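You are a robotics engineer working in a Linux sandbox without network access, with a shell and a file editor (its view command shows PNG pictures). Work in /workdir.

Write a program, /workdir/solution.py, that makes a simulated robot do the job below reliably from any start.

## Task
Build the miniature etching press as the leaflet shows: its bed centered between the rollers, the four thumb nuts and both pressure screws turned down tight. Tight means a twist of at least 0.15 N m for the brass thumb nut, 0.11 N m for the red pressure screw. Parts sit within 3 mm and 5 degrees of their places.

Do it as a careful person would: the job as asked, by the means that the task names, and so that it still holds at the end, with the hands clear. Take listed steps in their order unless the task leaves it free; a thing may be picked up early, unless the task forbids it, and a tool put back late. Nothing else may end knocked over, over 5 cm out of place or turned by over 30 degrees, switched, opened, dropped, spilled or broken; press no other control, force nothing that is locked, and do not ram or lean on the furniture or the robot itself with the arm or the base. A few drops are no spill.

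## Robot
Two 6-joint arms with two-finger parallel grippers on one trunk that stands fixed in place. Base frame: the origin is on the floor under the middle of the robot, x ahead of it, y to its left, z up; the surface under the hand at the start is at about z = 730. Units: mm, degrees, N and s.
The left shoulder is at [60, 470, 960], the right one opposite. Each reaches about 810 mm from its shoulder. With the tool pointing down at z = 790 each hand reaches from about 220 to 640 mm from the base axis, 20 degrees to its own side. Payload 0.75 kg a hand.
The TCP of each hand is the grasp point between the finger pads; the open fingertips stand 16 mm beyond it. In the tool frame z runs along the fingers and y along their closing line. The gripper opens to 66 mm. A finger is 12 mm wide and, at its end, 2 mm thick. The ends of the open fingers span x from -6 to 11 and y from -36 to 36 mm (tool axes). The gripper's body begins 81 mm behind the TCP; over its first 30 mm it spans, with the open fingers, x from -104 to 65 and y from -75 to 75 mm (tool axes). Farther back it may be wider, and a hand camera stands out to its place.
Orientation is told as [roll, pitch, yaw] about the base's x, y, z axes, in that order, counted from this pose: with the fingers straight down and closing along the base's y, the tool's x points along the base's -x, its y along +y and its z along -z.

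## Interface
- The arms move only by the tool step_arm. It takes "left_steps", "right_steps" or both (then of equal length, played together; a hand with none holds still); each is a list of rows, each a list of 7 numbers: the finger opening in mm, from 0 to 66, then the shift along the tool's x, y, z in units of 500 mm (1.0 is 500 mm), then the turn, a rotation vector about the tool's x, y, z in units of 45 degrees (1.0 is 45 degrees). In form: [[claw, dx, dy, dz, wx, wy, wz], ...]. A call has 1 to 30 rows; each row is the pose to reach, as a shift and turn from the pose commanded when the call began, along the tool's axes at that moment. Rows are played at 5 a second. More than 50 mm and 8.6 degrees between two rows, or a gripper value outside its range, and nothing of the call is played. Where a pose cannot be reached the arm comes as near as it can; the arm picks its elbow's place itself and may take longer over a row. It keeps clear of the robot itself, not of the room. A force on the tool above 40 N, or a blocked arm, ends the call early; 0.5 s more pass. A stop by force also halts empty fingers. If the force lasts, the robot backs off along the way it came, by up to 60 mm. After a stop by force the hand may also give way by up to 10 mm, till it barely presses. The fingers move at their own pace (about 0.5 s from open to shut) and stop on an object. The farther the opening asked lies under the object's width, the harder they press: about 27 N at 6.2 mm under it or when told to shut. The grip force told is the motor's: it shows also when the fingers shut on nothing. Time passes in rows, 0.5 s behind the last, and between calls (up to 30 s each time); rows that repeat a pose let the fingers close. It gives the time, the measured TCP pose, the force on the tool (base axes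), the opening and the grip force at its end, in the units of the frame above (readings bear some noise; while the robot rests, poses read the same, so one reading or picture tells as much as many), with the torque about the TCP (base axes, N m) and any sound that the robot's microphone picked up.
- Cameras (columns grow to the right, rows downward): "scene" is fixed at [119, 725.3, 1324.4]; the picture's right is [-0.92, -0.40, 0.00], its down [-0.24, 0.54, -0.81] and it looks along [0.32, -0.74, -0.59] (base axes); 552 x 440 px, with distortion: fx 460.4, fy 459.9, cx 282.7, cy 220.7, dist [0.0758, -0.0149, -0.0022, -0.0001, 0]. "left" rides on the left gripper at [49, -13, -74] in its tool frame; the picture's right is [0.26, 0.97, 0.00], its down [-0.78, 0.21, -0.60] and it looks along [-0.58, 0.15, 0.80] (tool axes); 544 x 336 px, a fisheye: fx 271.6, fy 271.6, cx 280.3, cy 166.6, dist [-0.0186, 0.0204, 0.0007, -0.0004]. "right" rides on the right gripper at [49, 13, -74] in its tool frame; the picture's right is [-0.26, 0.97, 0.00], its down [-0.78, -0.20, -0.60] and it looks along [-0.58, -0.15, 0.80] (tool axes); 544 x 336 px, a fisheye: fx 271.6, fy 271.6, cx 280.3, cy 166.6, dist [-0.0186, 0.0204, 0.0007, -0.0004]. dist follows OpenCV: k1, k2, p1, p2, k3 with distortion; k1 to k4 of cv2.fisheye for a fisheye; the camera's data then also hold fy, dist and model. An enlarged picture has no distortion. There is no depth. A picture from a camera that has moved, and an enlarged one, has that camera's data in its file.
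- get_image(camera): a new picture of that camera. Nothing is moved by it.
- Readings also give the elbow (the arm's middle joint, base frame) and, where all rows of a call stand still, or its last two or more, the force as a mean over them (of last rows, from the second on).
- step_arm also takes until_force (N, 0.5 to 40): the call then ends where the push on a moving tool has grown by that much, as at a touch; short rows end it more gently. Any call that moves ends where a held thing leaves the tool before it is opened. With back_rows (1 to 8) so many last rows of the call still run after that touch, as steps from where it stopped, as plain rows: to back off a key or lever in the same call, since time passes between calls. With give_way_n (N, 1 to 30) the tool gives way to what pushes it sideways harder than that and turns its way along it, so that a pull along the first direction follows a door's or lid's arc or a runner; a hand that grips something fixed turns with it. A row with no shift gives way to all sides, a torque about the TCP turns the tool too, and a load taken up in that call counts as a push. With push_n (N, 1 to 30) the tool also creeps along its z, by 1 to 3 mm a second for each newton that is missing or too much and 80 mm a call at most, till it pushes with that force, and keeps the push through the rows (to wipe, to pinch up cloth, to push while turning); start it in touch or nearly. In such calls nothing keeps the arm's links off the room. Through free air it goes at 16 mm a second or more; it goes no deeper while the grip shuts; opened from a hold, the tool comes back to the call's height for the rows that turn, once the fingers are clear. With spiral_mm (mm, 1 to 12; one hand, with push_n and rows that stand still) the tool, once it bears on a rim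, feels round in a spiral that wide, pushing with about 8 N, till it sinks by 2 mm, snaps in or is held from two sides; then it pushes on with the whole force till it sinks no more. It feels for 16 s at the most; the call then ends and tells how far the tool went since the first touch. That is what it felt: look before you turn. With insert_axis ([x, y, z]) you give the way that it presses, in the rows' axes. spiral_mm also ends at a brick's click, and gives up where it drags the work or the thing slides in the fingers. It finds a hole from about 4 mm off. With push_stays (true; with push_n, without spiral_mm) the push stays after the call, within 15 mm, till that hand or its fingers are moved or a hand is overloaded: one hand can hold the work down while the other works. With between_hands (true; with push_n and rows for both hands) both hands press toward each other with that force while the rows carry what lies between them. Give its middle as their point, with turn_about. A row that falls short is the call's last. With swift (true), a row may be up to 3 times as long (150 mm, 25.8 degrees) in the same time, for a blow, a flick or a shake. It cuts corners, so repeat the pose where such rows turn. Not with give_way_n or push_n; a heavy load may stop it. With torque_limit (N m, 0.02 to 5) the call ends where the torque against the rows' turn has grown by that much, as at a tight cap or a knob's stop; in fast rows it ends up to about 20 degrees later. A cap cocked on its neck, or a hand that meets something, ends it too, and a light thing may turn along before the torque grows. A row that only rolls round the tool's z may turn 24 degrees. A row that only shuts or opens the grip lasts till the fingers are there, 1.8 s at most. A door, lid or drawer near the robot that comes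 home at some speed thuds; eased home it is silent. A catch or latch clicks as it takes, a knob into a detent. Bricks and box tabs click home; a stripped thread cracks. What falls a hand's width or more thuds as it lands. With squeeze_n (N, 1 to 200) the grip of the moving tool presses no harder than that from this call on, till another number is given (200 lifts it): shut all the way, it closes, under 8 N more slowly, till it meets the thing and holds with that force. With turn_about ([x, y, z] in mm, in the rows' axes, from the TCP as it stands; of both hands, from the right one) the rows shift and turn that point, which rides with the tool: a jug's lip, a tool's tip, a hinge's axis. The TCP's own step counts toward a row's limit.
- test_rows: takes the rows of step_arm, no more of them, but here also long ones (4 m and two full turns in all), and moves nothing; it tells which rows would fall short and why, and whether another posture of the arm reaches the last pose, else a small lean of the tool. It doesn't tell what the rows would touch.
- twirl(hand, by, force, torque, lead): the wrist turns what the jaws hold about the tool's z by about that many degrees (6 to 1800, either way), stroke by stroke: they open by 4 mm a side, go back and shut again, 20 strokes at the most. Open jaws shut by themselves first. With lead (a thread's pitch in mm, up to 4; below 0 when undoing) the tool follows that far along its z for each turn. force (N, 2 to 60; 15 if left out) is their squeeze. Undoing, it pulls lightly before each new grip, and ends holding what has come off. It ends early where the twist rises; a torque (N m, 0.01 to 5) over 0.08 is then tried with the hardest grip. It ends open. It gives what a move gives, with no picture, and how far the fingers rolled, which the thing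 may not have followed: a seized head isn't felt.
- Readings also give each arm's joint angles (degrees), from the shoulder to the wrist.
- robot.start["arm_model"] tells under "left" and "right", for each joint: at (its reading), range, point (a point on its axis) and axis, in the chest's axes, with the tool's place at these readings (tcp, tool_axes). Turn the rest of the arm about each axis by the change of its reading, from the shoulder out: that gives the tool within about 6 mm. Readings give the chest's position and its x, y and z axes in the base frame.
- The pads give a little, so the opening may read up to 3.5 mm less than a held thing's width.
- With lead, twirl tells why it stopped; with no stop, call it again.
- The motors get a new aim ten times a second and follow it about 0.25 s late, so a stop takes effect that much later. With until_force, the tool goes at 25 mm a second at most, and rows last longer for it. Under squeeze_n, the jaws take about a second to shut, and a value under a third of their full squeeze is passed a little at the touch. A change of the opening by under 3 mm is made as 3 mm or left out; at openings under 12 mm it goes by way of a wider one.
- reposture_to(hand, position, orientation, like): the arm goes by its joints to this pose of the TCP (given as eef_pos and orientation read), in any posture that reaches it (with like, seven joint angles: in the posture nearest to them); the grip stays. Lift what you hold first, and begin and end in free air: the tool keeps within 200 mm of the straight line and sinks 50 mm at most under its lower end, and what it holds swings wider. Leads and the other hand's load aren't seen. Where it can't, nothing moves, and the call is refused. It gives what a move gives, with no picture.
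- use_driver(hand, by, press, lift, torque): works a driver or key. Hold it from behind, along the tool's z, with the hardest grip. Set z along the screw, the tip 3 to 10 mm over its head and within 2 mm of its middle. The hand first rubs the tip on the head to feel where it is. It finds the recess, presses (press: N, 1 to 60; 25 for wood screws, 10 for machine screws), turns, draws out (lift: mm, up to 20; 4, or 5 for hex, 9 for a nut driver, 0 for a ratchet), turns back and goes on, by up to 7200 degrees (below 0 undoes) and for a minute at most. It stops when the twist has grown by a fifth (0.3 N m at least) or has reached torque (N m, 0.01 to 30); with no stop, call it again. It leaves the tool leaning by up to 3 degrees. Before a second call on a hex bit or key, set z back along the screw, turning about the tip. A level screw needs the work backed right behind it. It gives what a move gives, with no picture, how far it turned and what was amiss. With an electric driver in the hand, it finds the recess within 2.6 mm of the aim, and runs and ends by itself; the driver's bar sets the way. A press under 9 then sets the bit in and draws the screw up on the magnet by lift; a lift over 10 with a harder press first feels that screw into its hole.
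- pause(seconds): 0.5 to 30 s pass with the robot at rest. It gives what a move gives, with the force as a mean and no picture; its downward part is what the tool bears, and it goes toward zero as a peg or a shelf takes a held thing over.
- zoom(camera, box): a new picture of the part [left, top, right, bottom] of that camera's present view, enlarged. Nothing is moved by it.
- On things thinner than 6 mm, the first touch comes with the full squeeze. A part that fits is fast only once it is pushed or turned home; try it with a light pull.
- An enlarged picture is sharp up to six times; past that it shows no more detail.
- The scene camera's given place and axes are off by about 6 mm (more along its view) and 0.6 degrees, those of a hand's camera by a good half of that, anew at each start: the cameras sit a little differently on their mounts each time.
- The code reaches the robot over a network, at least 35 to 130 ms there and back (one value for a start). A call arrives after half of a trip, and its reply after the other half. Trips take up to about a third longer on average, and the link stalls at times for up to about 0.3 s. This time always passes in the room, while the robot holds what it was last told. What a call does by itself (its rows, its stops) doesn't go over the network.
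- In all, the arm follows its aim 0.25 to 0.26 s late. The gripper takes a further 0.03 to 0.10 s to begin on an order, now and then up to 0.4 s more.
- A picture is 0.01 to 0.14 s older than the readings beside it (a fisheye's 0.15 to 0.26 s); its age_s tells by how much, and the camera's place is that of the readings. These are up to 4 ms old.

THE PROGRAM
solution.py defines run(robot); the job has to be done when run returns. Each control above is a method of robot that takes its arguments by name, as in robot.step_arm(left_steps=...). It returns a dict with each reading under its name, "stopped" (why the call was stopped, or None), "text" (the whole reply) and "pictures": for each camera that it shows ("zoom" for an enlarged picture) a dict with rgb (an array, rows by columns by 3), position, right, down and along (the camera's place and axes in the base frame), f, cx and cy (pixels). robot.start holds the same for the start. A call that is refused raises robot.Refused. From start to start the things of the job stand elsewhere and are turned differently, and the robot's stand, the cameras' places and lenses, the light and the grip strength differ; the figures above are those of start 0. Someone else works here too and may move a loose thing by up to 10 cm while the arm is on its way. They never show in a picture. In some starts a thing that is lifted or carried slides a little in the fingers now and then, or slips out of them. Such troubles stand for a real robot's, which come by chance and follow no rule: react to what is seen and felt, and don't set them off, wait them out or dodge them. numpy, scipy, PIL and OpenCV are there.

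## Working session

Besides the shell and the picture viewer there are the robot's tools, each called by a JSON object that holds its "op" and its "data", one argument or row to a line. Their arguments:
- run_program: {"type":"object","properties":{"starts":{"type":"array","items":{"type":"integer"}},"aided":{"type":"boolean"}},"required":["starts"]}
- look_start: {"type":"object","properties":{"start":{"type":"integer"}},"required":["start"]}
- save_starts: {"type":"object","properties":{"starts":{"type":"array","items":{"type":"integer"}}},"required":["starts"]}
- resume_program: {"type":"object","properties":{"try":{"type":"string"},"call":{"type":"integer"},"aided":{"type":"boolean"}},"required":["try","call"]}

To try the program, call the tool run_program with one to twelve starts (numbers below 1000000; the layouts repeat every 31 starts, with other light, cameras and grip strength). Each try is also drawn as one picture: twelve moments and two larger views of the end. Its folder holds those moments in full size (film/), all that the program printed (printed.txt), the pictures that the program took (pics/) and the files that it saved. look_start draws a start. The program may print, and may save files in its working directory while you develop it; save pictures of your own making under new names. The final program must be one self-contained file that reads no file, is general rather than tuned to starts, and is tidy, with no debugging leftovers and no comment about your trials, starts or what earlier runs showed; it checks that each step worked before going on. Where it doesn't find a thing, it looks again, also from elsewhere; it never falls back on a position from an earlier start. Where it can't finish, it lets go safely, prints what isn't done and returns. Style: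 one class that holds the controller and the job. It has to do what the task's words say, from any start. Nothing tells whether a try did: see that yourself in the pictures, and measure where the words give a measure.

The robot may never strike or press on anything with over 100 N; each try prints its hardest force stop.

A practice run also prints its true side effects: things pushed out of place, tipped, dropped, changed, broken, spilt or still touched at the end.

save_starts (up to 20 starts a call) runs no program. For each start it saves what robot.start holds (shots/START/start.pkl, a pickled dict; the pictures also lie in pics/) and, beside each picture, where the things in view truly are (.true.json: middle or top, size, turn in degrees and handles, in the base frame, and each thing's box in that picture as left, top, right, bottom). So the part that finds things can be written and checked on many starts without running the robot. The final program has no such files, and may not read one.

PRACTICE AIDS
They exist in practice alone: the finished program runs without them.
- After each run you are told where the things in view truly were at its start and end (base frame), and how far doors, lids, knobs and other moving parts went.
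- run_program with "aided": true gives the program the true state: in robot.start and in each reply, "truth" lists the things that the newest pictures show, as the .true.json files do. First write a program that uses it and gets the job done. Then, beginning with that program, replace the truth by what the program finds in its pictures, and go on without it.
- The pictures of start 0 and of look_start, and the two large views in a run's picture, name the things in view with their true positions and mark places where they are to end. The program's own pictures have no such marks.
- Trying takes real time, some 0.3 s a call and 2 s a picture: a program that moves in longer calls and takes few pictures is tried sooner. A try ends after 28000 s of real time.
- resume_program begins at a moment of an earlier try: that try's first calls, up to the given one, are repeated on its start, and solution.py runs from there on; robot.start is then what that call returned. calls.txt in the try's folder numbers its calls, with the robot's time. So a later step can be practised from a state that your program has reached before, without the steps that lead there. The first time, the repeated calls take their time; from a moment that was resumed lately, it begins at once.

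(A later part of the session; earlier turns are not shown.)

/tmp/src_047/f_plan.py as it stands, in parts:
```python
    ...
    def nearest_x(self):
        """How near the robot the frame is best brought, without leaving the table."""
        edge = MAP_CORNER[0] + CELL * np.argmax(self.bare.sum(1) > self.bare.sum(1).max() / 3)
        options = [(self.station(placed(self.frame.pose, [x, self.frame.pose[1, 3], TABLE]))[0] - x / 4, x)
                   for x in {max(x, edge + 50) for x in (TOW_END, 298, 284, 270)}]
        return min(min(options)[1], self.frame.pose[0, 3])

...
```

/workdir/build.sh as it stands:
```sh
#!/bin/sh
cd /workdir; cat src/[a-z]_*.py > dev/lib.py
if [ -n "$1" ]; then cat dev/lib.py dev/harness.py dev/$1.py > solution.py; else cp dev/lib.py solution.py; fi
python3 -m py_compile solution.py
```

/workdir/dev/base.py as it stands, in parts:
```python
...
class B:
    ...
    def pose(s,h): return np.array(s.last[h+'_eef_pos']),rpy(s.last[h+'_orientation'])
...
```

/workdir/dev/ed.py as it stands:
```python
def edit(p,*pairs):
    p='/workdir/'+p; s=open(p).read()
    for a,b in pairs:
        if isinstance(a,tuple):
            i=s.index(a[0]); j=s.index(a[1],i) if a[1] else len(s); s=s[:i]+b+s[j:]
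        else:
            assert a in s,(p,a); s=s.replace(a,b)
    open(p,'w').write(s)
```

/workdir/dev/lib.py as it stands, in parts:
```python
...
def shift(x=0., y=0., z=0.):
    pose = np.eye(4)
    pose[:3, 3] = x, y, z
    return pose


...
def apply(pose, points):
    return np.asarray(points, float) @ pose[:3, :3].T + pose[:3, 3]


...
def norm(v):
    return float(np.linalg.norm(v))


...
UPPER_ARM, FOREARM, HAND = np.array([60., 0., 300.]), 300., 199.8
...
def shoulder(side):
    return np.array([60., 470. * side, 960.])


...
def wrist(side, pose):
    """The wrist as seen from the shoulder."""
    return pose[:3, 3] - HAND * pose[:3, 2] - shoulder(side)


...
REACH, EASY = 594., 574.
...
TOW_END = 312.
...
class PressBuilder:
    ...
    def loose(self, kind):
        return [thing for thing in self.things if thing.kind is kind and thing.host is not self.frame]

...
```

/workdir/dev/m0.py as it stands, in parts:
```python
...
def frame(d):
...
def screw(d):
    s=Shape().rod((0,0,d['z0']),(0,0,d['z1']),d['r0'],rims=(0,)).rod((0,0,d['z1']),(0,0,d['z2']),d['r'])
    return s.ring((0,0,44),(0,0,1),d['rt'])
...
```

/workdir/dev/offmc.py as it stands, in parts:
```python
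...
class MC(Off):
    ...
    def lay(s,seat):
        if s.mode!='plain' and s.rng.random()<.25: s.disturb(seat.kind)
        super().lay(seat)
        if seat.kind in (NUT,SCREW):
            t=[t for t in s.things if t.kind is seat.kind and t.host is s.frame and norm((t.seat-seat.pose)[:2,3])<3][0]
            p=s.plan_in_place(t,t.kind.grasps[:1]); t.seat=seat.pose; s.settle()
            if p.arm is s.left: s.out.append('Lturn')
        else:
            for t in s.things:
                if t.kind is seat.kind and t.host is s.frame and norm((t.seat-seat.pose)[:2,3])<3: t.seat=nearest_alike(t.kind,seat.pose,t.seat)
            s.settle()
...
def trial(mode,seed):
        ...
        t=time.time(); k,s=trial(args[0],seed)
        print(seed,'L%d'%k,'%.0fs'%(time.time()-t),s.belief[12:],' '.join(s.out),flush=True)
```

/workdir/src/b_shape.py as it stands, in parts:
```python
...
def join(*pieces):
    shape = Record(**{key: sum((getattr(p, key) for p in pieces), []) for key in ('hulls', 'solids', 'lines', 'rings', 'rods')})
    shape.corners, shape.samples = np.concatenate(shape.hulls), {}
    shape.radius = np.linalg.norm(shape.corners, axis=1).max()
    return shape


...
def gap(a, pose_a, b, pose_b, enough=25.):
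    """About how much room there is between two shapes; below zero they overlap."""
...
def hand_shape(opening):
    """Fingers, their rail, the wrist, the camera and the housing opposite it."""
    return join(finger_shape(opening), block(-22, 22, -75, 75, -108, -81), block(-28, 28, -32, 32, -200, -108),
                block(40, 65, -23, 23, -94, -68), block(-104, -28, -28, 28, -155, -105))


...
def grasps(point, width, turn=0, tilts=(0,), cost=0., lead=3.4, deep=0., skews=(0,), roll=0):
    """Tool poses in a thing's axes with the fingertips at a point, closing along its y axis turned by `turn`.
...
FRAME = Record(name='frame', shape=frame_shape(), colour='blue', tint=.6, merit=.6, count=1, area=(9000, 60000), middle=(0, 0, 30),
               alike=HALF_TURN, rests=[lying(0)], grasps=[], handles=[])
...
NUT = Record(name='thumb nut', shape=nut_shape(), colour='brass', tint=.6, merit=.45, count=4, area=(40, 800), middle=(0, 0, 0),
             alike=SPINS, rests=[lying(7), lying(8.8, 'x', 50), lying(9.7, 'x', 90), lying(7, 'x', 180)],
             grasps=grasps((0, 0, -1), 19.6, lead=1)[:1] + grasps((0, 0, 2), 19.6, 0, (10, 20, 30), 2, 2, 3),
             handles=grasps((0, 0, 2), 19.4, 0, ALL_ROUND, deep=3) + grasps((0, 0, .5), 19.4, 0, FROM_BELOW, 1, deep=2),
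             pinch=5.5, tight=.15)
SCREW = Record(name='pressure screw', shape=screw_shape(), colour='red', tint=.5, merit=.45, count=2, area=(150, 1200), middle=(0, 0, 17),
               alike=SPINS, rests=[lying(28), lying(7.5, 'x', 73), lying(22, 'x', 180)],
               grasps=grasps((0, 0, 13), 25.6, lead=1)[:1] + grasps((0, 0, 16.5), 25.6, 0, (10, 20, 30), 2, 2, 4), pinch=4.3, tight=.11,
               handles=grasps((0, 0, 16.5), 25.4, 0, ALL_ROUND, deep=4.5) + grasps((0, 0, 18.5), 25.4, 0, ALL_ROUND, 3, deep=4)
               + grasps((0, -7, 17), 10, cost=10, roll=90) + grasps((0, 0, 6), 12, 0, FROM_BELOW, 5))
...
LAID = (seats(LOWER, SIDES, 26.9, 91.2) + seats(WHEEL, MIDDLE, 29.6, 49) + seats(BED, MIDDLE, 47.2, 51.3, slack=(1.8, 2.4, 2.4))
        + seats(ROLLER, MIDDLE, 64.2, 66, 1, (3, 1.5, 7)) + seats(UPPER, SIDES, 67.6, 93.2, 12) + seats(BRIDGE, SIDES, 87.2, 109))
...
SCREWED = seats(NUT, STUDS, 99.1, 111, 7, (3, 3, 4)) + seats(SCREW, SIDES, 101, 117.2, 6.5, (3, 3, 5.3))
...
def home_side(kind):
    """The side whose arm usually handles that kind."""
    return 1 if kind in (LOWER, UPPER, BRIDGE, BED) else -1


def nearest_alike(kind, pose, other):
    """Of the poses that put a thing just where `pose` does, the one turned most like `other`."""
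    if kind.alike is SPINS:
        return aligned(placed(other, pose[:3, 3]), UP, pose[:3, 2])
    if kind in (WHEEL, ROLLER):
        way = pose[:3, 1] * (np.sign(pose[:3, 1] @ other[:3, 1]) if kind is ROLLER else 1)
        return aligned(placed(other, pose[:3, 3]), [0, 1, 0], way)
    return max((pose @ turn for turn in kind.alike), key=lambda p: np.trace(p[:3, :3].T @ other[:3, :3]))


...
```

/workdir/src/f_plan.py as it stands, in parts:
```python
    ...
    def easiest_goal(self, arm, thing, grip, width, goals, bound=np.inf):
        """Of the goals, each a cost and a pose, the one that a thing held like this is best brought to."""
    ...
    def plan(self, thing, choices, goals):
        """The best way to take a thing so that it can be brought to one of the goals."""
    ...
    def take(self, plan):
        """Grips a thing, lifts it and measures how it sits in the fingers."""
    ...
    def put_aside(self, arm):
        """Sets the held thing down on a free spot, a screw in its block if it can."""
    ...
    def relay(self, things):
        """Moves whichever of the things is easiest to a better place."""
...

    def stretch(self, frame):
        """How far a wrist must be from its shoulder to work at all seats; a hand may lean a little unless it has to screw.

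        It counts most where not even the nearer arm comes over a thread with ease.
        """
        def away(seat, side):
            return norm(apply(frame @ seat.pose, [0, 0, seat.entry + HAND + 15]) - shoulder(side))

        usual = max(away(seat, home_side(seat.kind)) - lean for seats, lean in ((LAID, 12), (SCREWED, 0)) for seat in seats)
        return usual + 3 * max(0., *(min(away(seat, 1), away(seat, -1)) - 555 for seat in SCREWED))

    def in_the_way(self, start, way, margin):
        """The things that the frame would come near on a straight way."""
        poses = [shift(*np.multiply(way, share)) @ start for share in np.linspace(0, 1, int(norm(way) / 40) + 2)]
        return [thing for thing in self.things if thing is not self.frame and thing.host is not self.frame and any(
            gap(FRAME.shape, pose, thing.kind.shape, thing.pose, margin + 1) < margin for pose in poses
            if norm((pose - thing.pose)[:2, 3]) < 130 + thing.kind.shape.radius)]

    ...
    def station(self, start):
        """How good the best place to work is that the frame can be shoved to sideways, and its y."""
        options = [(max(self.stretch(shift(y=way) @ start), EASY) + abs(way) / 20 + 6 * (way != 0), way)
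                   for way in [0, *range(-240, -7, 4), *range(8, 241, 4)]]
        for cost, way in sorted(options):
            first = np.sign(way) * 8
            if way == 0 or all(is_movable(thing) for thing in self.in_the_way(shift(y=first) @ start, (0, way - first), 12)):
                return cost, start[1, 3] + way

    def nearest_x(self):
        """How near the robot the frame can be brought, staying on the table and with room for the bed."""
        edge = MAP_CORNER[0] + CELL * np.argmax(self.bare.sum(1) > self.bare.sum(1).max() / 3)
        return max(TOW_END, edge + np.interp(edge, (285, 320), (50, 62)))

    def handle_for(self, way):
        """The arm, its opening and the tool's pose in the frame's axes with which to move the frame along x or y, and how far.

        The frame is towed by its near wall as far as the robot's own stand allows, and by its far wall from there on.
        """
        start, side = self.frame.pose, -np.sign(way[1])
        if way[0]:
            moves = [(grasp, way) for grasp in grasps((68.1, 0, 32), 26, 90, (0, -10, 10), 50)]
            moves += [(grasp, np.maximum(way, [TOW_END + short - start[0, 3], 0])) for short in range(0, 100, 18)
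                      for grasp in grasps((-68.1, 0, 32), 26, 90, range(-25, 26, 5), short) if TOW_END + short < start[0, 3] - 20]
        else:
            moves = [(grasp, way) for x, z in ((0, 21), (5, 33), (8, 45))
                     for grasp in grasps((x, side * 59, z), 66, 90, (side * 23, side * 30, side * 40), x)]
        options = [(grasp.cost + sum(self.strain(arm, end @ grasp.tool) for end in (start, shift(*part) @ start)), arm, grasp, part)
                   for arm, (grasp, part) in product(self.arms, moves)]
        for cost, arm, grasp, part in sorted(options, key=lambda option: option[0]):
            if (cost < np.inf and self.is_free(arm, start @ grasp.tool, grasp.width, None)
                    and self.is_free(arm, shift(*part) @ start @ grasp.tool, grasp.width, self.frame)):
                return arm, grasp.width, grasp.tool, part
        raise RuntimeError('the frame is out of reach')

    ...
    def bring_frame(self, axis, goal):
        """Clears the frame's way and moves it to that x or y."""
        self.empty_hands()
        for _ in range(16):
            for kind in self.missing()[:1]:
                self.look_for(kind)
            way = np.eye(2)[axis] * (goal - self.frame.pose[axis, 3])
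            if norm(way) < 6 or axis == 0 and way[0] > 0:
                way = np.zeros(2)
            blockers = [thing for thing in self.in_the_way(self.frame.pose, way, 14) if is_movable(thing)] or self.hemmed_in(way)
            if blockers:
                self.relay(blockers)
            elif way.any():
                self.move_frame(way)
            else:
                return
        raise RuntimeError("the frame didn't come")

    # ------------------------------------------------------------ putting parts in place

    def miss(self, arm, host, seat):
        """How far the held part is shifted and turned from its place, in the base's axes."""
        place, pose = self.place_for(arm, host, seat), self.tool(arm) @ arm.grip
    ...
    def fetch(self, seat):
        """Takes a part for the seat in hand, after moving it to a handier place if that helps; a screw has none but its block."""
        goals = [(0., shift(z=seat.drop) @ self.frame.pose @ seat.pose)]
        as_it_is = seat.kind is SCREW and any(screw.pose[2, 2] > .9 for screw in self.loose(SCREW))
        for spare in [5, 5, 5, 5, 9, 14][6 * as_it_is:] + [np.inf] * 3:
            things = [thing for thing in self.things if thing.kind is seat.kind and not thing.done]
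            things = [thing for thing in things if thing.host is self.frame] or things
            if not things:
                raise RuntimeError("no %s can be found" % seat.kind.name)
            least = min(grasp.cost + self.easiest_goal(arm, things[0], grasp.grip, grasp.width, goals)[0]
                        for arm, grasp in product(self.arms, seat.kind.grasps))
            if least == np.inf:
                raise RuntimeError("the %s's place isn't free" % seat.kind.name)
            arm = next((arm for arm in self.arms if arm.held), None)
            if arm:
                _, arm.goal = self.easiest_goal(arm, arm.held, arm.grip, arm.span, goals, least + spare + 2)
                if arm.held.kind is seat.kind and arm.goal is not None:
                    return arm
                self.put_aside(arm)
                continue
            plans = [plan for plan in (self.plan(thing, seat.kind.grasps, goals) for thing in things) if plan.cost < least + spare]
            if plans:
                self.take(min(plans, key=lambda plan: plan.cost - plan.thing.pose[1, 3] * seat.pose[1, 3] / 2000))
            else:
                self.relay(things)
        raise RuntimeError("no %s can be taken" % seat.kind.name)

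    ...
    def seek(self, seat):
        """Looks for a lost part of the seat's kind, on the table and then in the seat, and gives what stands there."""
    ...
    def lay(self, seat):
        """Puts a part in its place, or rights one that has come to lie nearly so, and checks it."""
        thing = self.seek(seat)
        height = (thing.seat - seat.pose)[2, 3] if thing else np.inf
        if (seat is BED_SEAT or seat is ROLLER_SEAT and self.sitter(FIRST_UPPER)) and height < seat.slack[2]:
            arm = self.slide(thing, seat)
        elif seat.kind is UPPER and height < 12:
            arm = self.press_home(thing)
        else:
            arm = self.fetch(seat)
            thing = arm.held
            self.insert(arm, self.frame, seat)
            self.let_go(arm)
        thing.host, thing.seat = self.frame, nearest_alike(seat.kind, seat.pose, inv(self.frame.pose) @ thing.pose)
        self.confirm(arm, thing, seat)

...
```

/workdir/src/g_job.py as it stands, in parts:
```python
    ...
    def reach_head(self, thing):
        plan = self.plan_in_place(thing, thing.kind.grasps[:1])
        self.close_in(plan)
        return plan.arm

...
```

```bash
cd /workdir/dev; python3 - <<'E'
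import sys; sys.argv=['x','plain','0','0']
from offmc import *
k,s=trial('plain',28)
np.set_printoptions(precision=1)
start=s.frame.pose; arm=s.right
for y,z in (0,32),(10,32),(0,35),(10,35):
 for roll in (0,-5,-10,-15,5,10,15):
  o=[]
  for tilt in (0,5,10,15,20,25,-5,-10,-15,-20,-25):
   for g in grasps((-68.1, y, z), 26, 90, (tilt,), 0,roll=roll):
    a=start@g.tool; r=norm(wrist(-1,a))
    if r<600: o.append('t%d r%d g%.1f/%.1f'%(tilt,r,*[min(gap(hand_shape(op),shift(z=u)@a,FRAME.shape,start,20) for u in (0,20,45)) for op in (26,22)]))
  if o: print(y,z,'roll',roll,*o)
E
sed -n '/^def frame_shape/,/^$/p' ../src/b_shape.py
```

```text
0 32 roll 0 t-10 r598 g-0.7/0.0 t-15 r590 g-1.5/-1.5 t-15 r586 g-1.9/-1.9 t-20 r578 g-4.7/-4.7 t-20 r574 g-4.9/-4.9 t-25 r567 g-5.9/-5.9 t-25 r563 g-5.7/-5.7
0 32 roll -5 t-5 r598 g5.4/5.1 t-10 r590 g3.7/3.7 t-10 r585 g3.4/3.4 t-15 r577 g0.2/0.2 t-15 r572 g-0.5/-0.5 t-20 r565 g-2.6/-1.9 t-20 r561 g-3.7/-2.0 t-25 r554 g-4.5/-2.6 t-25 r550 g-4.8/-2.9
0 32 roll -10 t0 r599 g5.9/4.2 t-5 r590 g5.7/4.0 t-5 r585 g5.7/4.0 t-10 r577 g5.6/4.0 t-10 r572 g4.4/4.0 t-15 r564 g2.3/3.1 t-15 r559 g1.1/2.5 t-20 r552 g0.5/2.4 t-20 r548 g-0.2/1.7 t-25 r541 g-0.4/1.4 t-25 r537 g-1.1/0.8
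0 32 roll -15 t0 r592 g5.0/3.1 t0 r587 g5.0/3.1 t-5 r578 g4.8/2.9 t-5 r573 g4.9/2.9 t-10 r564 g4.7/2.9 t-10 r559 g4.8/2.8 t-15 r551 g4.6/3.1 t-15 r547 g4.4/3.0 t-20 r539 g4.2/3.1 t-20 r535 g3.1/3.1 t-25 r529 g3.2/3.1 t-25 r525 g2.3/3.1
0 32 roll 5 t-15 r599 g-3.9/-3.9 t-20 r592 g-5.8/-5.8 t-20 r587 g-5.7/-5.5 t-25 r580 g-6.5/-6.5 t-25 r576 g-6.7/-6.5
0 32 roll 10 t-25 r594 g-6.6/-7.9 t-25 r589 g-6.6/-7.9
10 32 roll 0 t-15 r597 g4.4/4.4 t-15 r593 g1.6/1.6 t-20 r585 g1.4/1.4 t-20 r581 g-3.2/-1.9 t-25 r573 g-2.8/-2.8 t-25 r569 g-4.1/-3.3
10 32 roll -5 t-10 r597 g6.9/5.0 t-10 r592 g7.0/5.0 t-15 r584 g4.9/4.9 t-15 r579 g3.5/4.9 t-20 r572 g2.2/2.2 t-20 r567 g1.9/1.9 t-25 r560 g-2.6/-2.1 t-25 r556 g-3.4/-2.1
10 32 roll -10 t-5 r597 g5.7/4.0 t-5 r592 g5.7/4.0 t-10 r584 g5.9/4.0 t-10 r579 g5.9/4.0 t-15 r571 g5.8/3.9 t-15 r566 g5.8/3.9 t-20 r559 g2.2/2.5 t-20 r555 g3.7/3.7 t-25 r548 g0.2/1.6 t-25 r544 g-0.2/1.5
10 32 roll -15 t0 r594 g5.0/3.1 t-5 r585 g4.8/2.9 t-5 r580 g4.9/2.9 t-10 r571 g4.7/2.9 t-10 r567 g4.8/2.8 t-15 r559 g4.6/3.1 t-15 r554 g4.6/3.0 t-20 r546 g4.4/3.1 t-20 r542 g4.6/3.1 t-25 r535 g3.5/3.0 t-25 r532 g3.5/3.0
10 32 roll 5 t-20 r598 g0.0/0.0 t-20 r594 g-5.8/-5.8 t-25 r586 g-4.4/-4.2 t-25 r582 g-8.1/-8.5
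10 32 roll 10 t-25 r596 g-6.3/-6.4
0 35 roll 0 t-10 r598 g-0.0/0.7 t-15 r590 g-1.5/0.4 t-15 r586 g-3.0/-1.0 t-20 r578 g-2.8/-2.6 t-20 r574 g-3.7/-3.7 t-25 r567 g-5.5/-5.5 t-25 r563 g-5.3/-5.3
0 35 roll -5 t-5 r598 g6.4/5.1 t-10 r590 g4.6/5.0 t-10 r585 g3.6/4.7 t-15 r577 g2.8/2.6 t-15 r572 g1.0/1.0 t-20 r565 g-1.7/-1.4 t-20 r561 g-2.3/-1.8 t-25 r554 g-3.9/-2.3 t-25 r550 g-4.4/-2.6
0 35 roll -10 t0 r599 g6.1/4.2 t-5 r590 g6.0/4.3 t-5 r585 g6.0/4.3 t-10 r577 g5.9/4.3 t-10 r572 g5.7/4.3 t-15 r564 g3.9/3.9 t-15 r559 g1.9/2.8 t-20 r552 g1.0/2.6 t-20 r548 g0.1/2.0 t-25 r541 g-0.1/1.7 t-25 r537 g-0.8/1.1
0 35 roll -15 t0 r592 g5.1/3.7 t0 r587 g5.1/3.7 t-5 r578 g5.2/3.6 t-5 r573 g5.2/3.6 t-10 r564 g5.3/3.4 t-10 r559 g5.4/3.4 t-15 r551 g5.2/3.3 t-15 r547 g4.4/3.3 t-20 r539 g4.5/3.2 t-20 r535 g3.5/3.2 t-25 r529 g3.6/3.3 t-25 r525 g2.5/3.2
0 35 roll 5 t-15 r599 g-1.9/-1.7 t-20 r592 g-4.7/-4.7 t-20 r587 g-4.9/-4.9 t-25 r580 g-5.9/-5.9 t-25 r576 g-5.7/-5.7
0 35 roll 10 t-25 r594 g-5.9/-6.3 t-25 r589 g-5.9/-6.3
10 35 roll 0 t-15 r597 g5.2/5.1 t-15 r593 g2.2/2.2 t-20 r585 g2.5/2.5 t-20 r581 g-2.6/-1.4 t-25 r573 g-2.4/-2.4 t-25 r569 g-3.7/-3.2
10 35 roll -5 t-10 r597 g6.9/5.0 t-10 r592 g7.0/5.0 t-15 r584 g6.9/4.9 t-15 r579 g4.3/4.9 t-20 r572 g2.2/2.2 t-20 r567 g2.5/3.7 t-25 r560 g-0.8/-0.8 t-25 r556 g-1.5/-1.5
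10 35 roll -10 t-5 r597 g6.0/4.3 t-5 r592 g6.0/4.3 t-10 r584 g5.9/4.3 t-10 r579 g6.0/4.3 t-15 r571 g5.9/4.2 t-15 r566 g5.9/4.2 t-20 r559 g4.9/4.1 t-20 r555 g4.8/4.2 t-25 r548 g0.9/1.9 t-25 r544 g0.5/1.9
10 35 roll -15 t0 r594 g5.1/3.7 t-5 r585 g5.2/3.6 t-5 r580 g5.2/3.6 t-10 r572 g5.3/3.4 t-10 r567 g5.4/3.4 t-15 r559 g5.2/3.3 t-15 r554 g5.3/3.3 t-20 r546 g5.1/3.2 t-20 r542 g5.2/3.2 t-25 r535 g3.8/3.3 t-25 r532 g3.8/3.2
10 35 roll 5 t-20 r598 g1.2/1.2 t-20 r594 g-4.6/-4.6 t-25 r586 g-3.1/-3.0 t-25 r582 g-8.0/-7.5
10 35 roll 10 t-25 r596 g-7.0/-8.5
def frame_shape():
    pieces = [block(-85, 85, -60, 60, 0, 9.5)]
    for y in (-1, 1):
        pieces.append(block(-10.6, 10.6, y * 36.2, y * 48, 9.5, 17.9))
        for x in (-1, 1):
            pieces += [prism([(x * 10.6, 9.5), (x * 48, 9.5), (x * 40, 82.2), (x * 10.6, 82.2)], y * 36.2, y * 48),
                       rod((x * 30, y * 42, 82.2), (x * 30, y * 42, 103), 2.9, rims=(0,)), ring((x * 30, y * 42, 104), 2.2),
                       block(x * 62.9, x * 73.6, y * 29.5, y * 35.7, 9.5, 47.2)]
    return join(*pieces, *(block(x * 62.2, x * 74, -29.5, 29.5, 9.5, 43.2) for x in (-1, 1)))
```

```bash
cd /workdir; python3 - <<'E'
exec(open('dev/ed.py').read())
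edit('src/f_plan.py',
(("            moves += [(grasp, np.maximum(way","        else:\n            moves = [(grasp, way) for x, z"),
'''            moves += [(grasp, np.maximum(way, [TOW_END + short - start[0, 3], 0]))
                      for short, lean in product(range(0, 100, 18), (0, 10, 15)) if TOW_END + short < start[0, 3] - 20
                      for grasp in grasps((-68.1, 0, 32), 26, 90, (0, -10, 10, -15, 15), short + lean / 6, roll=-lean)]
'''))
E
./build.sh; cd dev; (for k in 24 55 86 117; do python3 offmc.py plain $k $((k+1)); done > /tmp/mc1.txt &) ; for k in 28 59 90 121; do python3 offmc.py plain $k $((k+1)); done > /tmp/mc2.txt; sleep 15; cat /tmp/mc[12].txt
```

```text
24 L24 19s [389.  -6.   6.] r:thumb(369,-38)c0.0 t0 A(460,-280,737 t0) l:bridg(414,99)c0.0 t0 A(480,420,735 t0) l:bridg(395,18)c0.2 t0 A(480,340,735 t0) FRAME l->[390.  30.] r:thumb(422,-81)c0.2 t0 A(440,-360,737 t0) FRAME l->[391.  -6.] l:lower(465,265)c0.2 t0 A(440,280,739 t0) l:lower(440,280)c0.2 t0 A(440,280,739 t0) l:lower(440,280)c0.2 t0 A(440,280,739 t0) l:lower(440,280)c0.2 t0 A(440,280,739 t0) l:lower(440,280)c0.2 t0 A(440,280,739 t0) l:lower(440,280)c0.2 t0 A(440,280,739 t0) l:lower(440,280)c0.2 t0 A(440,280,739 t0) l:lower(440,280)c0.2 t0 A(440,280,739 t0) l:lower(440,280)c0.2 t0 A(440,280,739 t0) (no lower bearing can be taken) l:lower(440,280)c0.2 t0 A(440,280,739 t0) l:lower(440,280)c0.2 t0 A(440,280,739 t0) l:lower(440,280)c0.2 t0 A(440,280,739 t0) l:lower(440,280)c0.2 t0 A(440,280,739 t0) l:lower(440,280)c0.2 t0 A(440,280,739 t0) l:lower(440,280)c0.2 t0 A(440,280,739 t0) l:lower(440,280)c0.2 t0 A(440,280,739 t0) l:lower(440,280)c0.2 t0 A(440,280,739 t0) l:lower(440,280)c0.2 t0 A(440,280,739 t0) (no lower bearing can be taken) l:lower(440,280)c0.2 t0 A(440,280,739 t0) l:lower(440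,280)c0.2 t0 A(440,280,739 t0) l:lower(440,280)c0.2 t0 A(440,280,739 t0) l:lower(440,280)c0.2 t0 A(440,280,739 t0) l:lower(440,280)c0.2 t0 A(440,280,739 t0) l:lower(440,280)c0.2 t0 A(440,280,739 t0) l:lower(440,280)c0.2 t0 A(440,280,739 t0) l:lower(440,280)c0.2 t0 A(440,280,739 t0) l:lower(440,280)c0.2 t0 A(440,280,739 t0) (no lower bearing can be taken) !!!! no lower bearing can be taken
55 L24 19s [405.  -5.   7.] r:thumb(369,-38)c0.0 t0 A(460,-280,737 t0) l:bridg(414,99)c0.0 t0 A(480,420,735 t0) l:bridg(395,18)c0.2 t0 A(480,340,735 t0) FRAME l->[390.  30.] r:thumb(422,-81)c0.2 t0 A(440,-360,737 t0) FRAME l->[393.  -6.] l:lower(465,265)c0.2 t0 A(440,280,739 t0) l:lower(440,280)c0.2 t0 A(440,280,739 t0) l:lower(440,280)c0.2 t0 A(440,280,739 t0) l:lower(440,280)c0.2 t0 A(440,280,739 t0) l:lower(440,280)c0.2 t0 A(440,280,739 t0) l:lower(440,280)c0.2 t0 A(440,280,739 t0) l:lower(440,280)c0.2 t0 A(440,280,739 t0) l:lower(440,280)c0.2 t0 A(440,280,739 t0) l:lower(440,280)c0.2 t0 A(440,280,739 t0) (no lower bearing can be taken) l:lower(440,280)c0.2 t0 A(440,280,739 t0) l:lower(440,280)c0.2 t0 A(440,280,739 t0) l:lower(440,280)c0.2 t0 A(440,280,739 t0) l:lower(440,280)c0.2 t0 A(440,280,739 t0) l:lower(440,280)c0.2 t0 A(440,280,739 t0) l:lower(440,280)c0.2 t0 A(440,280,739 t0) l:lower(440,280)c0.2 t0 A(440,280,739 t0) l:lower(440,280)c0.2 t0 A(440,280,739 t0) l:lower(440,280)c0.2 t0 A(440,280,739 t0) (no lower bearing can be taken) l:lower(440,280)c0.2 t0 A(440,280,739 t0) l:lower(440,280)c0.2 t0 A(440,280,739 t0) l:lower(440,280)c0.2 t0 A(440,280,739 t0) l:lower(440,280)c0.2 t0 A(440,280,739 t0) l:lower(440,280)c0.2 t0 A(440,280,739 t0) l:lower(440,280)c0.2 t0 A(440,280,739 t0) l:lower(440,280)c0.2 t0 A(440,280,739 t0) l:lower(440,280)c0.2 t0 A(440,280,739 t0) l:lower(440,280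)c0.2 t0 A(440,280,739 t0) (no lower bearing can be taken) !!!! no lower bearing can be taken
86 L24 23s [387.  -2.   2.] r:thumb(369,-38)c0.0 t0 A(460,-280,737 t0) l:bridg(414,99)c0.0 t0 A(480,420,735 t0) l:bridg(395,18)c0.2 t0 A(480,340,735 t0) FRAME l->[390.  30.] r:thumb(422,-81)c0.2 t0 A(440,-360,737 t0) FRAME l->[391.  -2.] l:lower(465,265)c3.5 t10 r594 t10 l:lower(668,251)c2.8 t20 A(460,260,739 t0) l:lower(460,260)c0.0 t0 r545 t0 r:handw(623,-169)c1.4 t20 r549 t10 l:bed(550,184)c0.5 t10 r533 t10 r:plain(685,-143)c17.4 t34 A(400,-220,743 t0) r:plain(400,-220)c0.2 t0 r554 t10 l:upper(647,355)c0.9 t10 A(460,240,741 t0) l:upper(460,240)c0.0 t0 A(460,240,741 t0) l:upper(460,240)c0.0 t0 A(460,240,741 t0) l:upper(460,240)c0.0 t0 A(460,240,741 t0) l:upper(460,240)c0.0 t0 A(460,240,741 t0) l:upper(460,240)c0.0 t0 A(460,240,741 t0) l:upper(460,240)c0.0 t0 A(460,240,741 t0) l:upper(460,240)c0.0 t0 A(460,240,741 t0) l:upper(460,240)c0.0 t0 A(460,240,741 t0) (no upper bearing can be taken) l:upper(460,240)c0.0 t0 A(460,240,741 t0) l:upper(460,240)c0.0 t0 A(460,240,741 t0) l:upper(460,240)c0.0 t0 A(460,240,741 t0) l:upper(460,240)c0.0 t0 A(460,240,741 t0) l:upper(460,240)c0.0 t0 A(460,240,741 t0) l:upper(460,240)c0.0 t0 A(460,240,741 t0) l:upper(460,240)c0.0 t0 A(460,240,741 t0) l:upper(460,240)c0.0 t0 A(460,240,741 t0) l:upper(460,240)c0.0 t0 A(460,240,741 t0) (no upper bearing can be taken) l:upper(460,240)c0.0 t0 A(460,240,741 t0) l:upper(460,240)c0.0 t0 A(460,240,741 t0) l:upper(460,240)c0.0 t0 A(460,240,741 t0) l:upper(460,240)c0.0 t0 A(460,240,741 t0) l:upper(460,240)c0.0 t0 A(460,240,741 t0) l:upper(460,240)c0.0 t0 A(460,240,741 t0) l:upper(460,240)c0.0 t0 A(460,240,741 t0) l:upper(460,240)c0.0 t0 A(460,240,741 t0) l:upper(460,240)c0.0 t0 A(460,240,741 t0) (no upper bearing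 can be taken) !!!! no upper bearing can be taken
117 L24 19s [397.  -3.   3.] r:thumb(369,-38)c0.0 t0 A(460,-280,737 t0) l:bridg(414,99)c0.0 t0 A(480,420,735 t0) l:bridg(395,18)c0.2 t0 A(480,340,735 t0) FRAME l->[390.  30.] r:thumb(422,-81)c0.2 t0 A(440,-360,737 t0) FRAME l->[391.  -1.] l:lower(465,265)c0.2 t0 A(440,280,739 t0) l:lower(440,280)c0.2 t0 A(440,280,739 t0) l:lower(440,280)c0.2 t0 A(440,280,739 t0) l:lower(440,280)c0.2 t0 A(440,280,739 t0) l:lower(440,280)c0.2 t0 A(440,280,739 t0) l:lower(440,280)c0.2 t0 A(440,280,739 t0) l:lower(440,280)c0.2 t0 A(440,280,739 t0) l:lower(440,280)c0.2 t0 A(440,280,739 t0) l:lower(440,280)c0.2 t0 A(440,280,739 t0) (no lower bearing can be taken) l:lower(440,280)c0.2 t0 A(440,280,739 t0) l:lower(440,280)c0.2 t0 A(440,280,739 t0) l:lower(440,280)c0.2 t0 A(440,280,739 t0) l:lower(440,280)c0.2 t0 A(440,280,739 t0) l:lower(440,280)c0.2 t0 A(440,280,739 t0) l:lower(440,280)c0.2 t0 A(440,280,739 t0) l:lower(440,280)c0.2 t0 A(440,280,739 t0) l:lower(440,280)c0.2 t0 A(440,280,739 t0) l:lower(440,280)c0.2 t0 A(440,280,739 t0) (no lower bearing can be taken) l:lower(440,280)c0.2 t0 A(440,280,739 t0) l:lower(440,280)c0.2 t0 A(440,280,739 t0) l:lower(440,280)c0.2 t0 A(440,280,739 t0) l:lower(440,280)c0.2 t0 A(440,280,739 t0) l:lower(440,280)c0.2 t0 A(440,280,739 t0) l:lower(440,280)c0.2 t0 A(440,280,739 t0) l:lower(440,280)c0.2 t0 A(440,280,739 t0) l:lower(440,280)c0.2 t0 A(440,280,739 t0) l:lower(440,280)c0.2 t0 A(440,280,739 t0) (no lower bearing can be taken) !!!! no lower bearing can be taken
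28 L28 22s [391.  -2.   2.] r:lower(432,-64)c0.1 t0 A(460,-280,739 t0) FRAME r->[390. -20.] FRAME r->[390.  -4.] r:lower(460,-280)c0.0 t0 r547 t0 l:lower(390,168)c0.0 t0 r547 t0 r:handw(566,-198)c0.5 t10 r551 t10 l:bed(617,95)c2.4 t20 r520 t20 r:plain(631,-220)c1.2 t14 r548 t10 l:upper(610,266)c0.4 t10 A(460,240,741 t0) l:upper(460,240)c0.0 t0 A(460,240,741 t0) l:upper(460,240)c0.0 t0 A(460,240,741 t0) l:upper(460,240)c0.0 t0 A(460,240,741 t0) l:upper(460,240)c0.0 t0 A(460,240,741 t0) l:upper(460,240)c0.0 t0 A(460,240,741 t0) l:upper(460,240)c0.0 t0 A(460,240,741 t0) l:upper(460,240)c0.0 t0 A(460,240,741 t0) l:upper(460,240)c0.0 t0 A(460,240,741 t0) (no upper bearing can be taken) l:upper(460,240)c0.0 t0 A(460,240,741 t0) l:upper(460,240)c0.0 t0 A(460,240,741 t0) l:upper(460,240)c0.0 t0 A(460,240,741 t0) l:upper(460,240)c0.0 t0 A(460,240,741 t0) l:upper(460,240)c0.0 t0 A(460,240,741 t0) l:upper(460,240)c0.0 t0 A(460,240,741 t0) l:upper(460,240)c0.0 t0 A(460,240,741 t0) l:upper(460,240)c0.0 t0 A(460,240,741 t0) l:upper(460,240)c0.0 t0 A(460,240,741 t0) (no upper bearing can be taken) l:upper(460,240)c0.0 t0 A(460,240,741 t0) l:upper(460,240)c0.0 t0 A(460,240,741 t0) l:upper(460,240)c0.0 t0 A(460,240,741 t0) l:upper(460,240)c0.0 t0 A(460,240,741 t0) l:upper(460,240)c0.0 t0 A(460,240,741 t0) l:upper(460,240)c0.0 t0 A(460,240,741 t0) l:upper(460,240)c0.0 t0 A(460,240,741 t0) l:upper(460,240)c0.0 t0 A(460,240,741 t0) l:upper(460,240)c0.0 t0 A(460,240,741 t0) (no upper bearing can be taken) !!!! no upper bearing can be taken
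59 L28 22s [394.  -5.   7.] r:lower(432,-64)c0.1 t0 A(460,-280,739 t0) FRAME r->[390. -20.] FRAME r->[390.  -7.] r:lower(460,-280)c0.0 t0 r549 t0 l:lower(390,168)c0.1 t0 r550 t0 r:handw(566,-198)c0.5 t10 r548 t10 l:bed(617,95)c2.4 t20 r534 t20 r:plain(631,-220)c1.2 t14 r549 t10 l:upper(610,266)c0.4 t10 A(460,240,741 t0) l:upper(460,240)c0.0 t0 A(460,240,741 t0) l:upper(460,240)c0.0 t0 A(460,240,741 t0) l:upper(460,240)c0.0 t0 A(460,240,741 t0) l:upper(460,240)c0.0 t0 A(460,240,741 t0) l:upper(460,240)c0.0 t0 A(460,240,741 t0) l:upper(460,240)c0.0 t0 A(460,240,741 t0) l:upper(460,240)c0.0 t0 A(460,240,741 t0) l:upper(460,240)c0.0 t0 A(460,240,741 t0) (no upper bearing can be taken) l:upper(460,240)c0.0 t0 A(460,240,741 t0) l:upper(460,240)c0.0 t0 A(460,240,741 t0) l:upper(460,240)c0.0 t0 A(460,240,741 t0) l:upper(460,240)c0.0 t0 A(460,240,741 t0) l:upper(460,240)c0.0 t0 A(460,240,741 t0) l:upper(460,240)c0.0 t0 A(460,240,741 t0) l:upper(460,240)c0.0 t0 A(460,240,741 t0) l:upper(460,240)c0.0 t0 A(460,240,741 t0) l:upper(460,240)c0.0 t0 A(460,240,741 t0) (no upper bearing can be taken) l:upper(460,240)c0.0 t0 A(460,240,741 t0) l:upper(460,240)c0.0 t0 A(460,240,741 t0) l:upper(460,240)c0.0 t0 A(460,240,741 t0) l:upper(460,240)c0.0 t0 A(460,240,741 t0) l:upper(460,240)c0.0 t0 A(460,240,741 t0) l:upper(460,240)c0.0 t0 A(460,240,741 t0) l:upper(460,240)c0.0 t0 A(460,240,741 t0) l:upper(460,240)c0.0 t0 A(460,240,741 t0) l:upper(460,240)c0.0 t0 A(460,240,741 t0) (no upper bearing can be taken) !!!! no upper bearing can be taken
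90 L28 22s [397.  -4.   7.] r:lower(432,-64)c0.1 t0 A(460,-280,739 t0) FRAME r->[390. -20.] FRAME r->[394.  -4.] r:lower(460,-280)c0.0 t0 r551 t0 l:lower(390,168)c0.1 t0 r551 t0 r:handw(566,-198)c0.5 t10 r550 t10 l:bed(617,95)c2.4 t20 r533 t20 r:plain(631,-220)c1.2 t14 r551 t10 l:upper(610,266)c0.4 t10 A(460,240,741 t0) l:upper(460,240)c0.0 t0 A(460,240,741 t0) l:upper(460,240)c0.0 t0 A(460,240,741 t0) l:upper(460,240)c0.0 t0 A(460,240,741 t0) l:upper(460,240)c0.0 t0 A(460,240,741 t0) l:upper(460,240)c0.0 t0 A(460,240,741 t0) l:upper(460,240)c0.0 t0 A(460,240,741 t0) l:upper(460,240)c0.0 t0 A(460,240,741 t0) l:upper(460,240)c0.0 t0 A(460,240,741 t0) (no upper bearing can be taken) l:upper(460,240)c0.0 t0 A(460,240,741 t0) l:upper(460,240)c0.0 t0 A(460,240,741 t0) l:upper(460,240)c0.0 t0 A(460,240,741 t0) l:upper(460,240)c0.0 t0 A(460,240,741 t0) l:upper(460,240)c0.0 t0 A(460,240,741 t0) l:upper(460,240)c0.0 t0 A(460,240,741 t0) l:upper(460,240)c0.0 t0 A(460,240,741 t0) l:upper(460,240)c0.0 t0 A(460,240,741 t0) l:upper(460,240)c0.0 t0 A(460,240,741 t0) (no upper bearing can be taken) l:upper(460,240)c0.0 t0 A(460,240,741 t0) l:upper(460,240)c0.0 t0 A(460,240,741 t0) l:upper(460,240)c0.0 t0 A(460,240,741 t0) l:upper(460,240)c0.0 t0 A(460,240,741 t0) l:upper(460,240)c0.0 t0 A(460,240,741 t0) l:upper(460,240)c0.0 t0 A(460,240,741 t0) l:upper(460,240)c0.0 t0 A(460,240,741 t0) l:upper(460,240)c0.0 t0 A(460,240,741 t0) l:upper(460,240)c0.0 t0 A(460,240,741 t0) (no upper bearing can be taken) !!!! no upper bearing can be taken
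121 L28 22s [393.  -6.   8.] r:lower(432,-64)c0.1 t0 A(460,-280,739 t0) FRAME r->[390. -20.] FRAME r->[392.  -5.] r:lower(460,-280)c0.0 t0 r548 t0 l:lower(390,168)c0.1 t0 r550 t0 r:handw(566,-198)c0.5 t10 r546 t10 l:bed(617,95)c2.4 t20 r536 t20 r:plain(631,-220)c1.2 t14 r548 t10 l:upper(610,266)c0.4 t10 A(460,240,741 t0) l:upper(460,240)c0.0 t0 A(460,240,741 t0) l:upper(460,240)c0.0 t0 A(460,240,741 t0) l:upper(460,240)c0.0 t0 A(460,240,741 t0) l:upper(460,240)c0.0 t0 A(460,240,741 t0) l:upper(460,240)c0.0 t0 A(460,240,741 t0) l:upper(460,240)c0.0 t0 A(460,240,741 t0) l:upper(460,240)c0.0 t0 A(460,240,741 t0) l:upper(460,240)c0.0 t0 A(460,240,741 t0) (no upper bearing can be taken) l:upper(460,240)c0.0 t0 A(460,240,741 t0) l:upper(460,240)c0.0 t0 A(460,240,741 t0) l:upper(460,240)c0.0 t0 A(460,240,741 t0) l:upper(460,240)c0.0 t0 A(460,240,741 t0) l:upper(460,240)c0.0 t0 A(460,240,741 t0) l:upper(460,240)c0.0 t0 A(460,240,741 t0) l:upper(460,240)c0.0 t0 A(460,240,741 t0) l:upper(460,240)c0.0 t0 A(460,240,741 t0) l:upper(460,240)c0.0 t0 A(460,240,741 t0) (no upper bearing can be taken) l:upper(460,240)c0.0 t0 A(460,240,741 t0) l:upper(460,240)c0.0 t0 A(460,240,741 t0) l:upper(460,240)c0.0 t0 A(460,240,741 t0) l:upper(460,240)c0.0 t0 A(460,240,741 t0) l:upper(460,240)c0.0 t0 A(460,240,741 t0) l:upper(460,240)c0.0 t0 A(460,240,741 t0) l:upper(460,240)c0.0 t0 A(460,240,741 t0) l:upper(460,240)c0.0 t0 A(460,240,741 t0) l:upper(460,240)c0.0 t0 A(460,240,741 t0) (no upper bearing can be taken) !!!! no upper bearing can be taken
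```

```bash
cd /workdir; python3 - <<'E'
exec(open('dev/ed.py').read())
edit('src/f_plan.py',
(('    def stretch(self, frame):','    def in_the_way'),'''    def stretch(self, frame):
        """How far a wrist must be from its shoulder to work at all seats; a hand may lean a little unless it has to screw.

        Where one arm can't do all the screwing, each does that on its own side.
        """
        laying = max(wrist_reach(frame, seat, home_side(seat.kind)) for seat in LAID) - 12
        alone = max(wrist_reach(frame, seat, home_side(seat.kind)) for seat in SCREWED)
        shared = max(wrist_reach(frame, seat, np.sign(seat.pose[1, 3])) for seat in SCREWED)
        return min(max(laying, alone, EASY), max(laying, shared, EASY) + 35)

'''),
("options = [(max(self.stretch(shift(y=way) @ start), EASY) + abs(way)","options = [(self.stretch(shift(y=way) @ start) + abs(way)"),
("edge + np.interp(edge, (285, 320), (50, 62)))","edge + 50)"),
('''        raise RuntimeError("the frame didn't come")
''','''        raise RuntimeError("the frame didn't come")

    def draw_near(self, side):
        """Shoves the frame a little toward an arm that doesn't reach its work."""
        self.bring_frame(1, self.frame.pose[1, 3] + 20 * side)
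'''),
(('        goals = [(0., shift(z=seat.drop) @ self.frame.pose @ seat.pose)]\n        as_it_is','        raise RuntimeError("no %s can be taken"'),
'''        side, as_it_is = home_side(seat.kind), seat.kind is SCREW and any(screw.pose[2, 2] > .9 for screw in self.loose(SCREW))
        for spare in [5, 5, 5, 5, 9, 14][6 * as_it_is:] + [np.inf] * 3:
            goals = [(0., shift(z=seat.drop) @ self.frame.pose @ seat.pose)]
            things = [thing for thing in self.things if thing.kind is seat.kind and not thing.done]
            things = [thing for thing in things if thing.host is self.frame] or things
            if not things:
                raise RuntimeError("no %s can be found" % seat.kind.name)
            costs = {arm.side: min(grasp.cost + self.easiest_goal(arm, things[0], grasp.grip, grasp.width, goals)[0]
                                   for grasp in seat.kind.grasps) for arm in self.arms}
            if min(costs.values()) == np.inf:
                raise RuntimeError("the %s's place isn't free" % seat.kind.name)
            arm, bound = next((arm for arm in self.arms if arm.held), None), min(costs.values()) + spare
            if arm:
                _, arm.goal = self.easiest_goal(arm, arm.held, arm.grip, arm.span, goals, bound + 2)
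                if arm.held.kind is seat.kind and arm.goal is not None:
                    return arm
                self.put_aside(arm)
                continue
            plans = [plan for plan in (self.plan(thing, seat.kind.grasps, goals) for thing in things) if plan.cost < bound]
            if plans:
                self.take(min(plans, key=lambda plan: plan.cost - plan.thing.pose[1, 3] * seat.pose[1, 3] / 2000))
            elif costs[side] == np.inf and wrist_reach(self.frame.pose, seat, side) > REACH:
                self.draw_near(side)
            else:
                self.relay(things)
'''))
edit('src/b_shape.py',('''def nearest_alike(kind''','''def wrist_reach(frame, seat, side):
    """How far from its shoulder the wrist of an upright hand is over a seat."""
    return norm(apply(frame @ seat.pose, [0, 0, seat.entry + HAND + 15]) - shoulder(side))


def nearest_alike(kind'''))
edit('src/g_job.py',('''        thing = self.seek(seat)
        if thing:
            arm = self.reach_head(thing)
''','''        reach, side = min((wrist_reach(self.frame.pose, seat, side), side) for side in (1, -1))
        if reach > REACH - 2:
            self.draw_near(side)
        thing = self.seek(seat)
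        if thing:
            arm = self.reach_head(thing)
'''))
edit('dev/offmc.py',("        super().lay(seat)\n","""        if seat.kind in (NUT,SCREW):
            reach, side = min((wrist_reach(s.frame.pose, seat, side), side) for side in (1, -1))
            if reach > REACH - 2: s.draw_near(side)
        super().lay(seat)
"""),("' '.join(s.out),flush","(lambda o: o if len(o)<1100 else o[:700]+' ... '+o[-300:])(' '.join(s.out)),flush"))
E
./build.sh; cd dev; (for k in 24 55 86; do python3 offmc.py plain $k $((k+1)); done > /tmp/mc1.txt &) ; for k in 28 59 90; do python3 offmc.py plain $k $((k+1)); done > /tmp/mc2.txt; sleep 15; cat /tmp/mc[12].txt
```

```text
24 L24 11s [379.  26.   3.] r:thumb(369,-38)c0.0 t0 A(460,-280,737 t0) l:bridg(414,99)c0.0 t0 A(480,420,735 t0) l:bridg(395,18)c0.2 t0 A(480,340,735 t0) FRAME l->[378.  30.] l:lower(465,265)c0.7 t10 r570 t10 l:lower(668,251)c2.8 t20 A(460,260,739 t0) l:lower(460,260)c0.0 t0 r518 t0 r:handw(623,-169)c1.7 t20 r569 t10 l:bed(550,184)c0.5 t10 r505 t10 r:plain(685,-143)c17.6 t34 A(440,-380,743 t0) r:plain(440,-380)c0.8 t10 r564 t10 l:upper(647,355)c1.3 t10 r573 t10 l:upper(714,363)c4.4 t30 A(460,240,741 t0) l:upper(460,240)c0.1 t0 r522 t0 l:bridg(480,340)c0.9 t10 r573 t10 l:bridg(480,420)c0.0 t0 r522 t0 r:thumb(422,-81)c4.3 t20 r578 t20 Lturn r:thumb(507,-85)c3.2 t10 r582 t10 Lturn r:thumb(460,-280)c0.9 t0 r585 t0 r:thumb(495,-185)c0.0 t0 r549 t0 r:press(533,-367)c0.3 t0 r570 t0 r:press(553,-320)c3.7 t20 r564 t20 Lturn
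55 L24 11s [381.  26.   3.] r:thumb(369,-38)c0.0 t0 A(460,-280,737 t0) l:bridg(414,99)c0.0 t0 A(480,420,735 t0) l:bridg(395,18)c0.2 t0 A(480,340,735 t0) FRAME l->[378.  30.] l:lower(465,265)c0.8 t10 r570 t10 l:lower(668,251)c2.8 t20 A(460,280,739 t0) l:lower(460,280)c0.0 t0 r519 t0 r:handw(623,-169)c1.8 t20 r570 t10 l:bed(550,184)c0.5 t10 r506 t10 r:plain(685,-143)c16.8 t34 A(440,-380,743 t0) r:plain(440,-380)c0.8 t10 r544 t14 l:upper(647,355)c1.4 t10 r573 t10 l:upper(714,363)c4.4 t30 A(460,240,741 t0) l:upper(460,240)c0.1 t0 r523 t0 l:bridg(480,340)c0.9 t10 r573 t10 l:bridg(480,420)c0.0 t0 r523 t0 r:thumb(422,-81)c4.4 t20 r579 t20 Lturn r:thumb(507,-85)c3.3 t10 r583 t10 Lturn r:thumb(460,-280)c1.0 t0 r586 t0 r:thumb(495,-185)c0.0 t0 r550 t0 r:press(533,-367)c0.3 t0 r571 t0 r:press(553,-320)c3.8 t20 r566 t20 Lturn
86 L24 11s [379.  30.   2.] r:thumb(369,-38)c0.0 t0 A(460,-280,737 t0) l:bridg(414,99)c0.0 t0 A(480,420,735 t0) l:bridg(395,18)c0.2 t0 A(480,340,735 t0) FRAME l->[378.  30.] l:lower(465,265)c0.5 t10 r565 t10 l:lower(668,251)c2.8 t20 A(460,260,739 t0) l:lower(460,260)c0.0 t0 r515 t0 r:handw(623,-169)c1.9 t20 r573 t10 l:bed(550,184)c0.5 t10 r500 t10 r:plain(685,-143)c16.7 t34 A(440,-380,743 t0) r:plain(440,-380)c0.8 t10 r546 t14 l:upper(647,355)c1.1 t10 r568 t10 l:upper(714,363)c4.4 t30 A(460,240,741 t0) l:upper(460,240)c0.1 t0 r519 t0 l:bridg(480,340)c0.7 t10 r568 t10 l:bridg(480,420)c0.0 t0 r519 t0 r:thumb(422,-81)c4.4 t20 r581 t20 Lturn r:thumb(507,-85)c3.4 t10 r586 t10 Lturn r:thumb(460,-280)c1.0 t0 r587 t0 r:thumb(495,-185)c0.0 t0 r552 t0 r:press(533,-367)c0.4 t0 r573 t0 r:press(553,-320)c3.9 t20 r568 t20 Lturn
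28 L28 11s [379.  -2.   2.] r:lower(432,-64)c0.1 t0 A(460,-280,739 t0) FRAME r->[378. -20.] r:lower(460,-280)c0.0 t0 r522 t0 l:lower(390,168)c0.0 t0 r557 t0 r:handw(566,-198)c0.2 t10 r548 t0 l:bed(617,95)c2.4 t20 r535 t20 r:plain(631,-220)c1.2 t14 r523 t10 FRAME r->[378.  -4.] l:upper(610,266)c1.8 t10 r596 t10 l:upper(681,186)c6.0 t30 A(460,340,741 t0) l:upper(460,340)c0.1 t0 r544 t0 l:bridg(508,178)c1.8 t10 r596 t10 l:bridg(544,301)c0.1 t0 r543 t0 r:thumb(456,-112)c3.6 t10 r591 t10 Lturn r:thumb(403,-149)c1.3 t0 r594 t0 Lturn r:thumb(378,-204)c0.1 t0 r563 t0 r:thumb(490,-182)c0.0 t0 r526 t0 r:press(615,-394)c0.1 t0 r548 t0 r:press(627,-343)c3.0 t10 r578 t10 Lturn
59 L28 13s [391.  19.   6.] r:lower(432,-64)c0.1 t0 A(460,-280,739 t0) FRAME r->[378. -20.] r:lower(460,-280)c0.0 t0 r524 t0 l:lower(390,168)c0.1 t0 r556 t0 r:handw(566,-198)c0.2 t10 r548 t0 l:bed(617,95)c2.4 t20 r540 t20 r:plain(631,-220)c1.2 t14 r524 t10 FRAME r->[378.  -3.] FRAME r->[382.  19.] l:upper(610,266)c1.5 t10 r588 t10 l:upper(681,186)c6.0 t30 A(460,340,741 t0) l:upper(460,340)c0.1 t0 r533 t0 l:bridg(508,178)c1.5 t10 r588 t10 l:bridg(544,301)c0.1 t0 r533 t0 r:thumb(456,-112)c4.3 t20 r578 t20 Lturn r:thumb(403,-149)c3.1 t10 r578 t10 Lturn r:thumb(378,-204)c1.1 t0 r589 t0 r:thumb(490,-182)c0.0 t0 r549 t0 r:press(615,-394)c0.5 t0 r572 t0 r:press(627,-343)c3.7 t20 r563 t20 Lturn
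90 L28 11s [385.   4.   7.] r:lower(432,-64)c0.1 t0 A(460,-280,739 t0) FRAME r->[378. -20.] r:lower(460,-280)c0.0 t0 r530 t0 l:lower(390,168)c0.0 t0 r553 t0 r:handw(566,-198)c0.2 t10 r556 t0 l:bed(617,95)c2.4 t20 r530 t20 r:plain(631,-220)c1.2 t14 r531 t10 FRAME r->[382.   4.] l:upper(610,266)c0.4 t10 A(460,240,741 t0) l:upper(460,240)c2.0 t10 r595 t10 l:upper(681,186)c6.0 t30 A(460,340,741 t0) l:upper(460,340)c0.1 t0 r541 t0 l:bridg(508,178)c2.1 t10 r595 t10 l:bridg(544,301)c0.1 t0 r541 t0 r:thumb(456,-112)c3.7 t20 r562 t20 Lturn r:thumb(403,-149)c2.4 t10 r562 t10 Lturn r:thumb(378,-204)c0.5 t0 r574 t0 r:thumb(490,-182)c0.0 t0 r533 t0 r:press(615,-394)c0.1 t0 r557 t0 r:press(627,-343)c3.3 t10 r584 t10 Lturn
```

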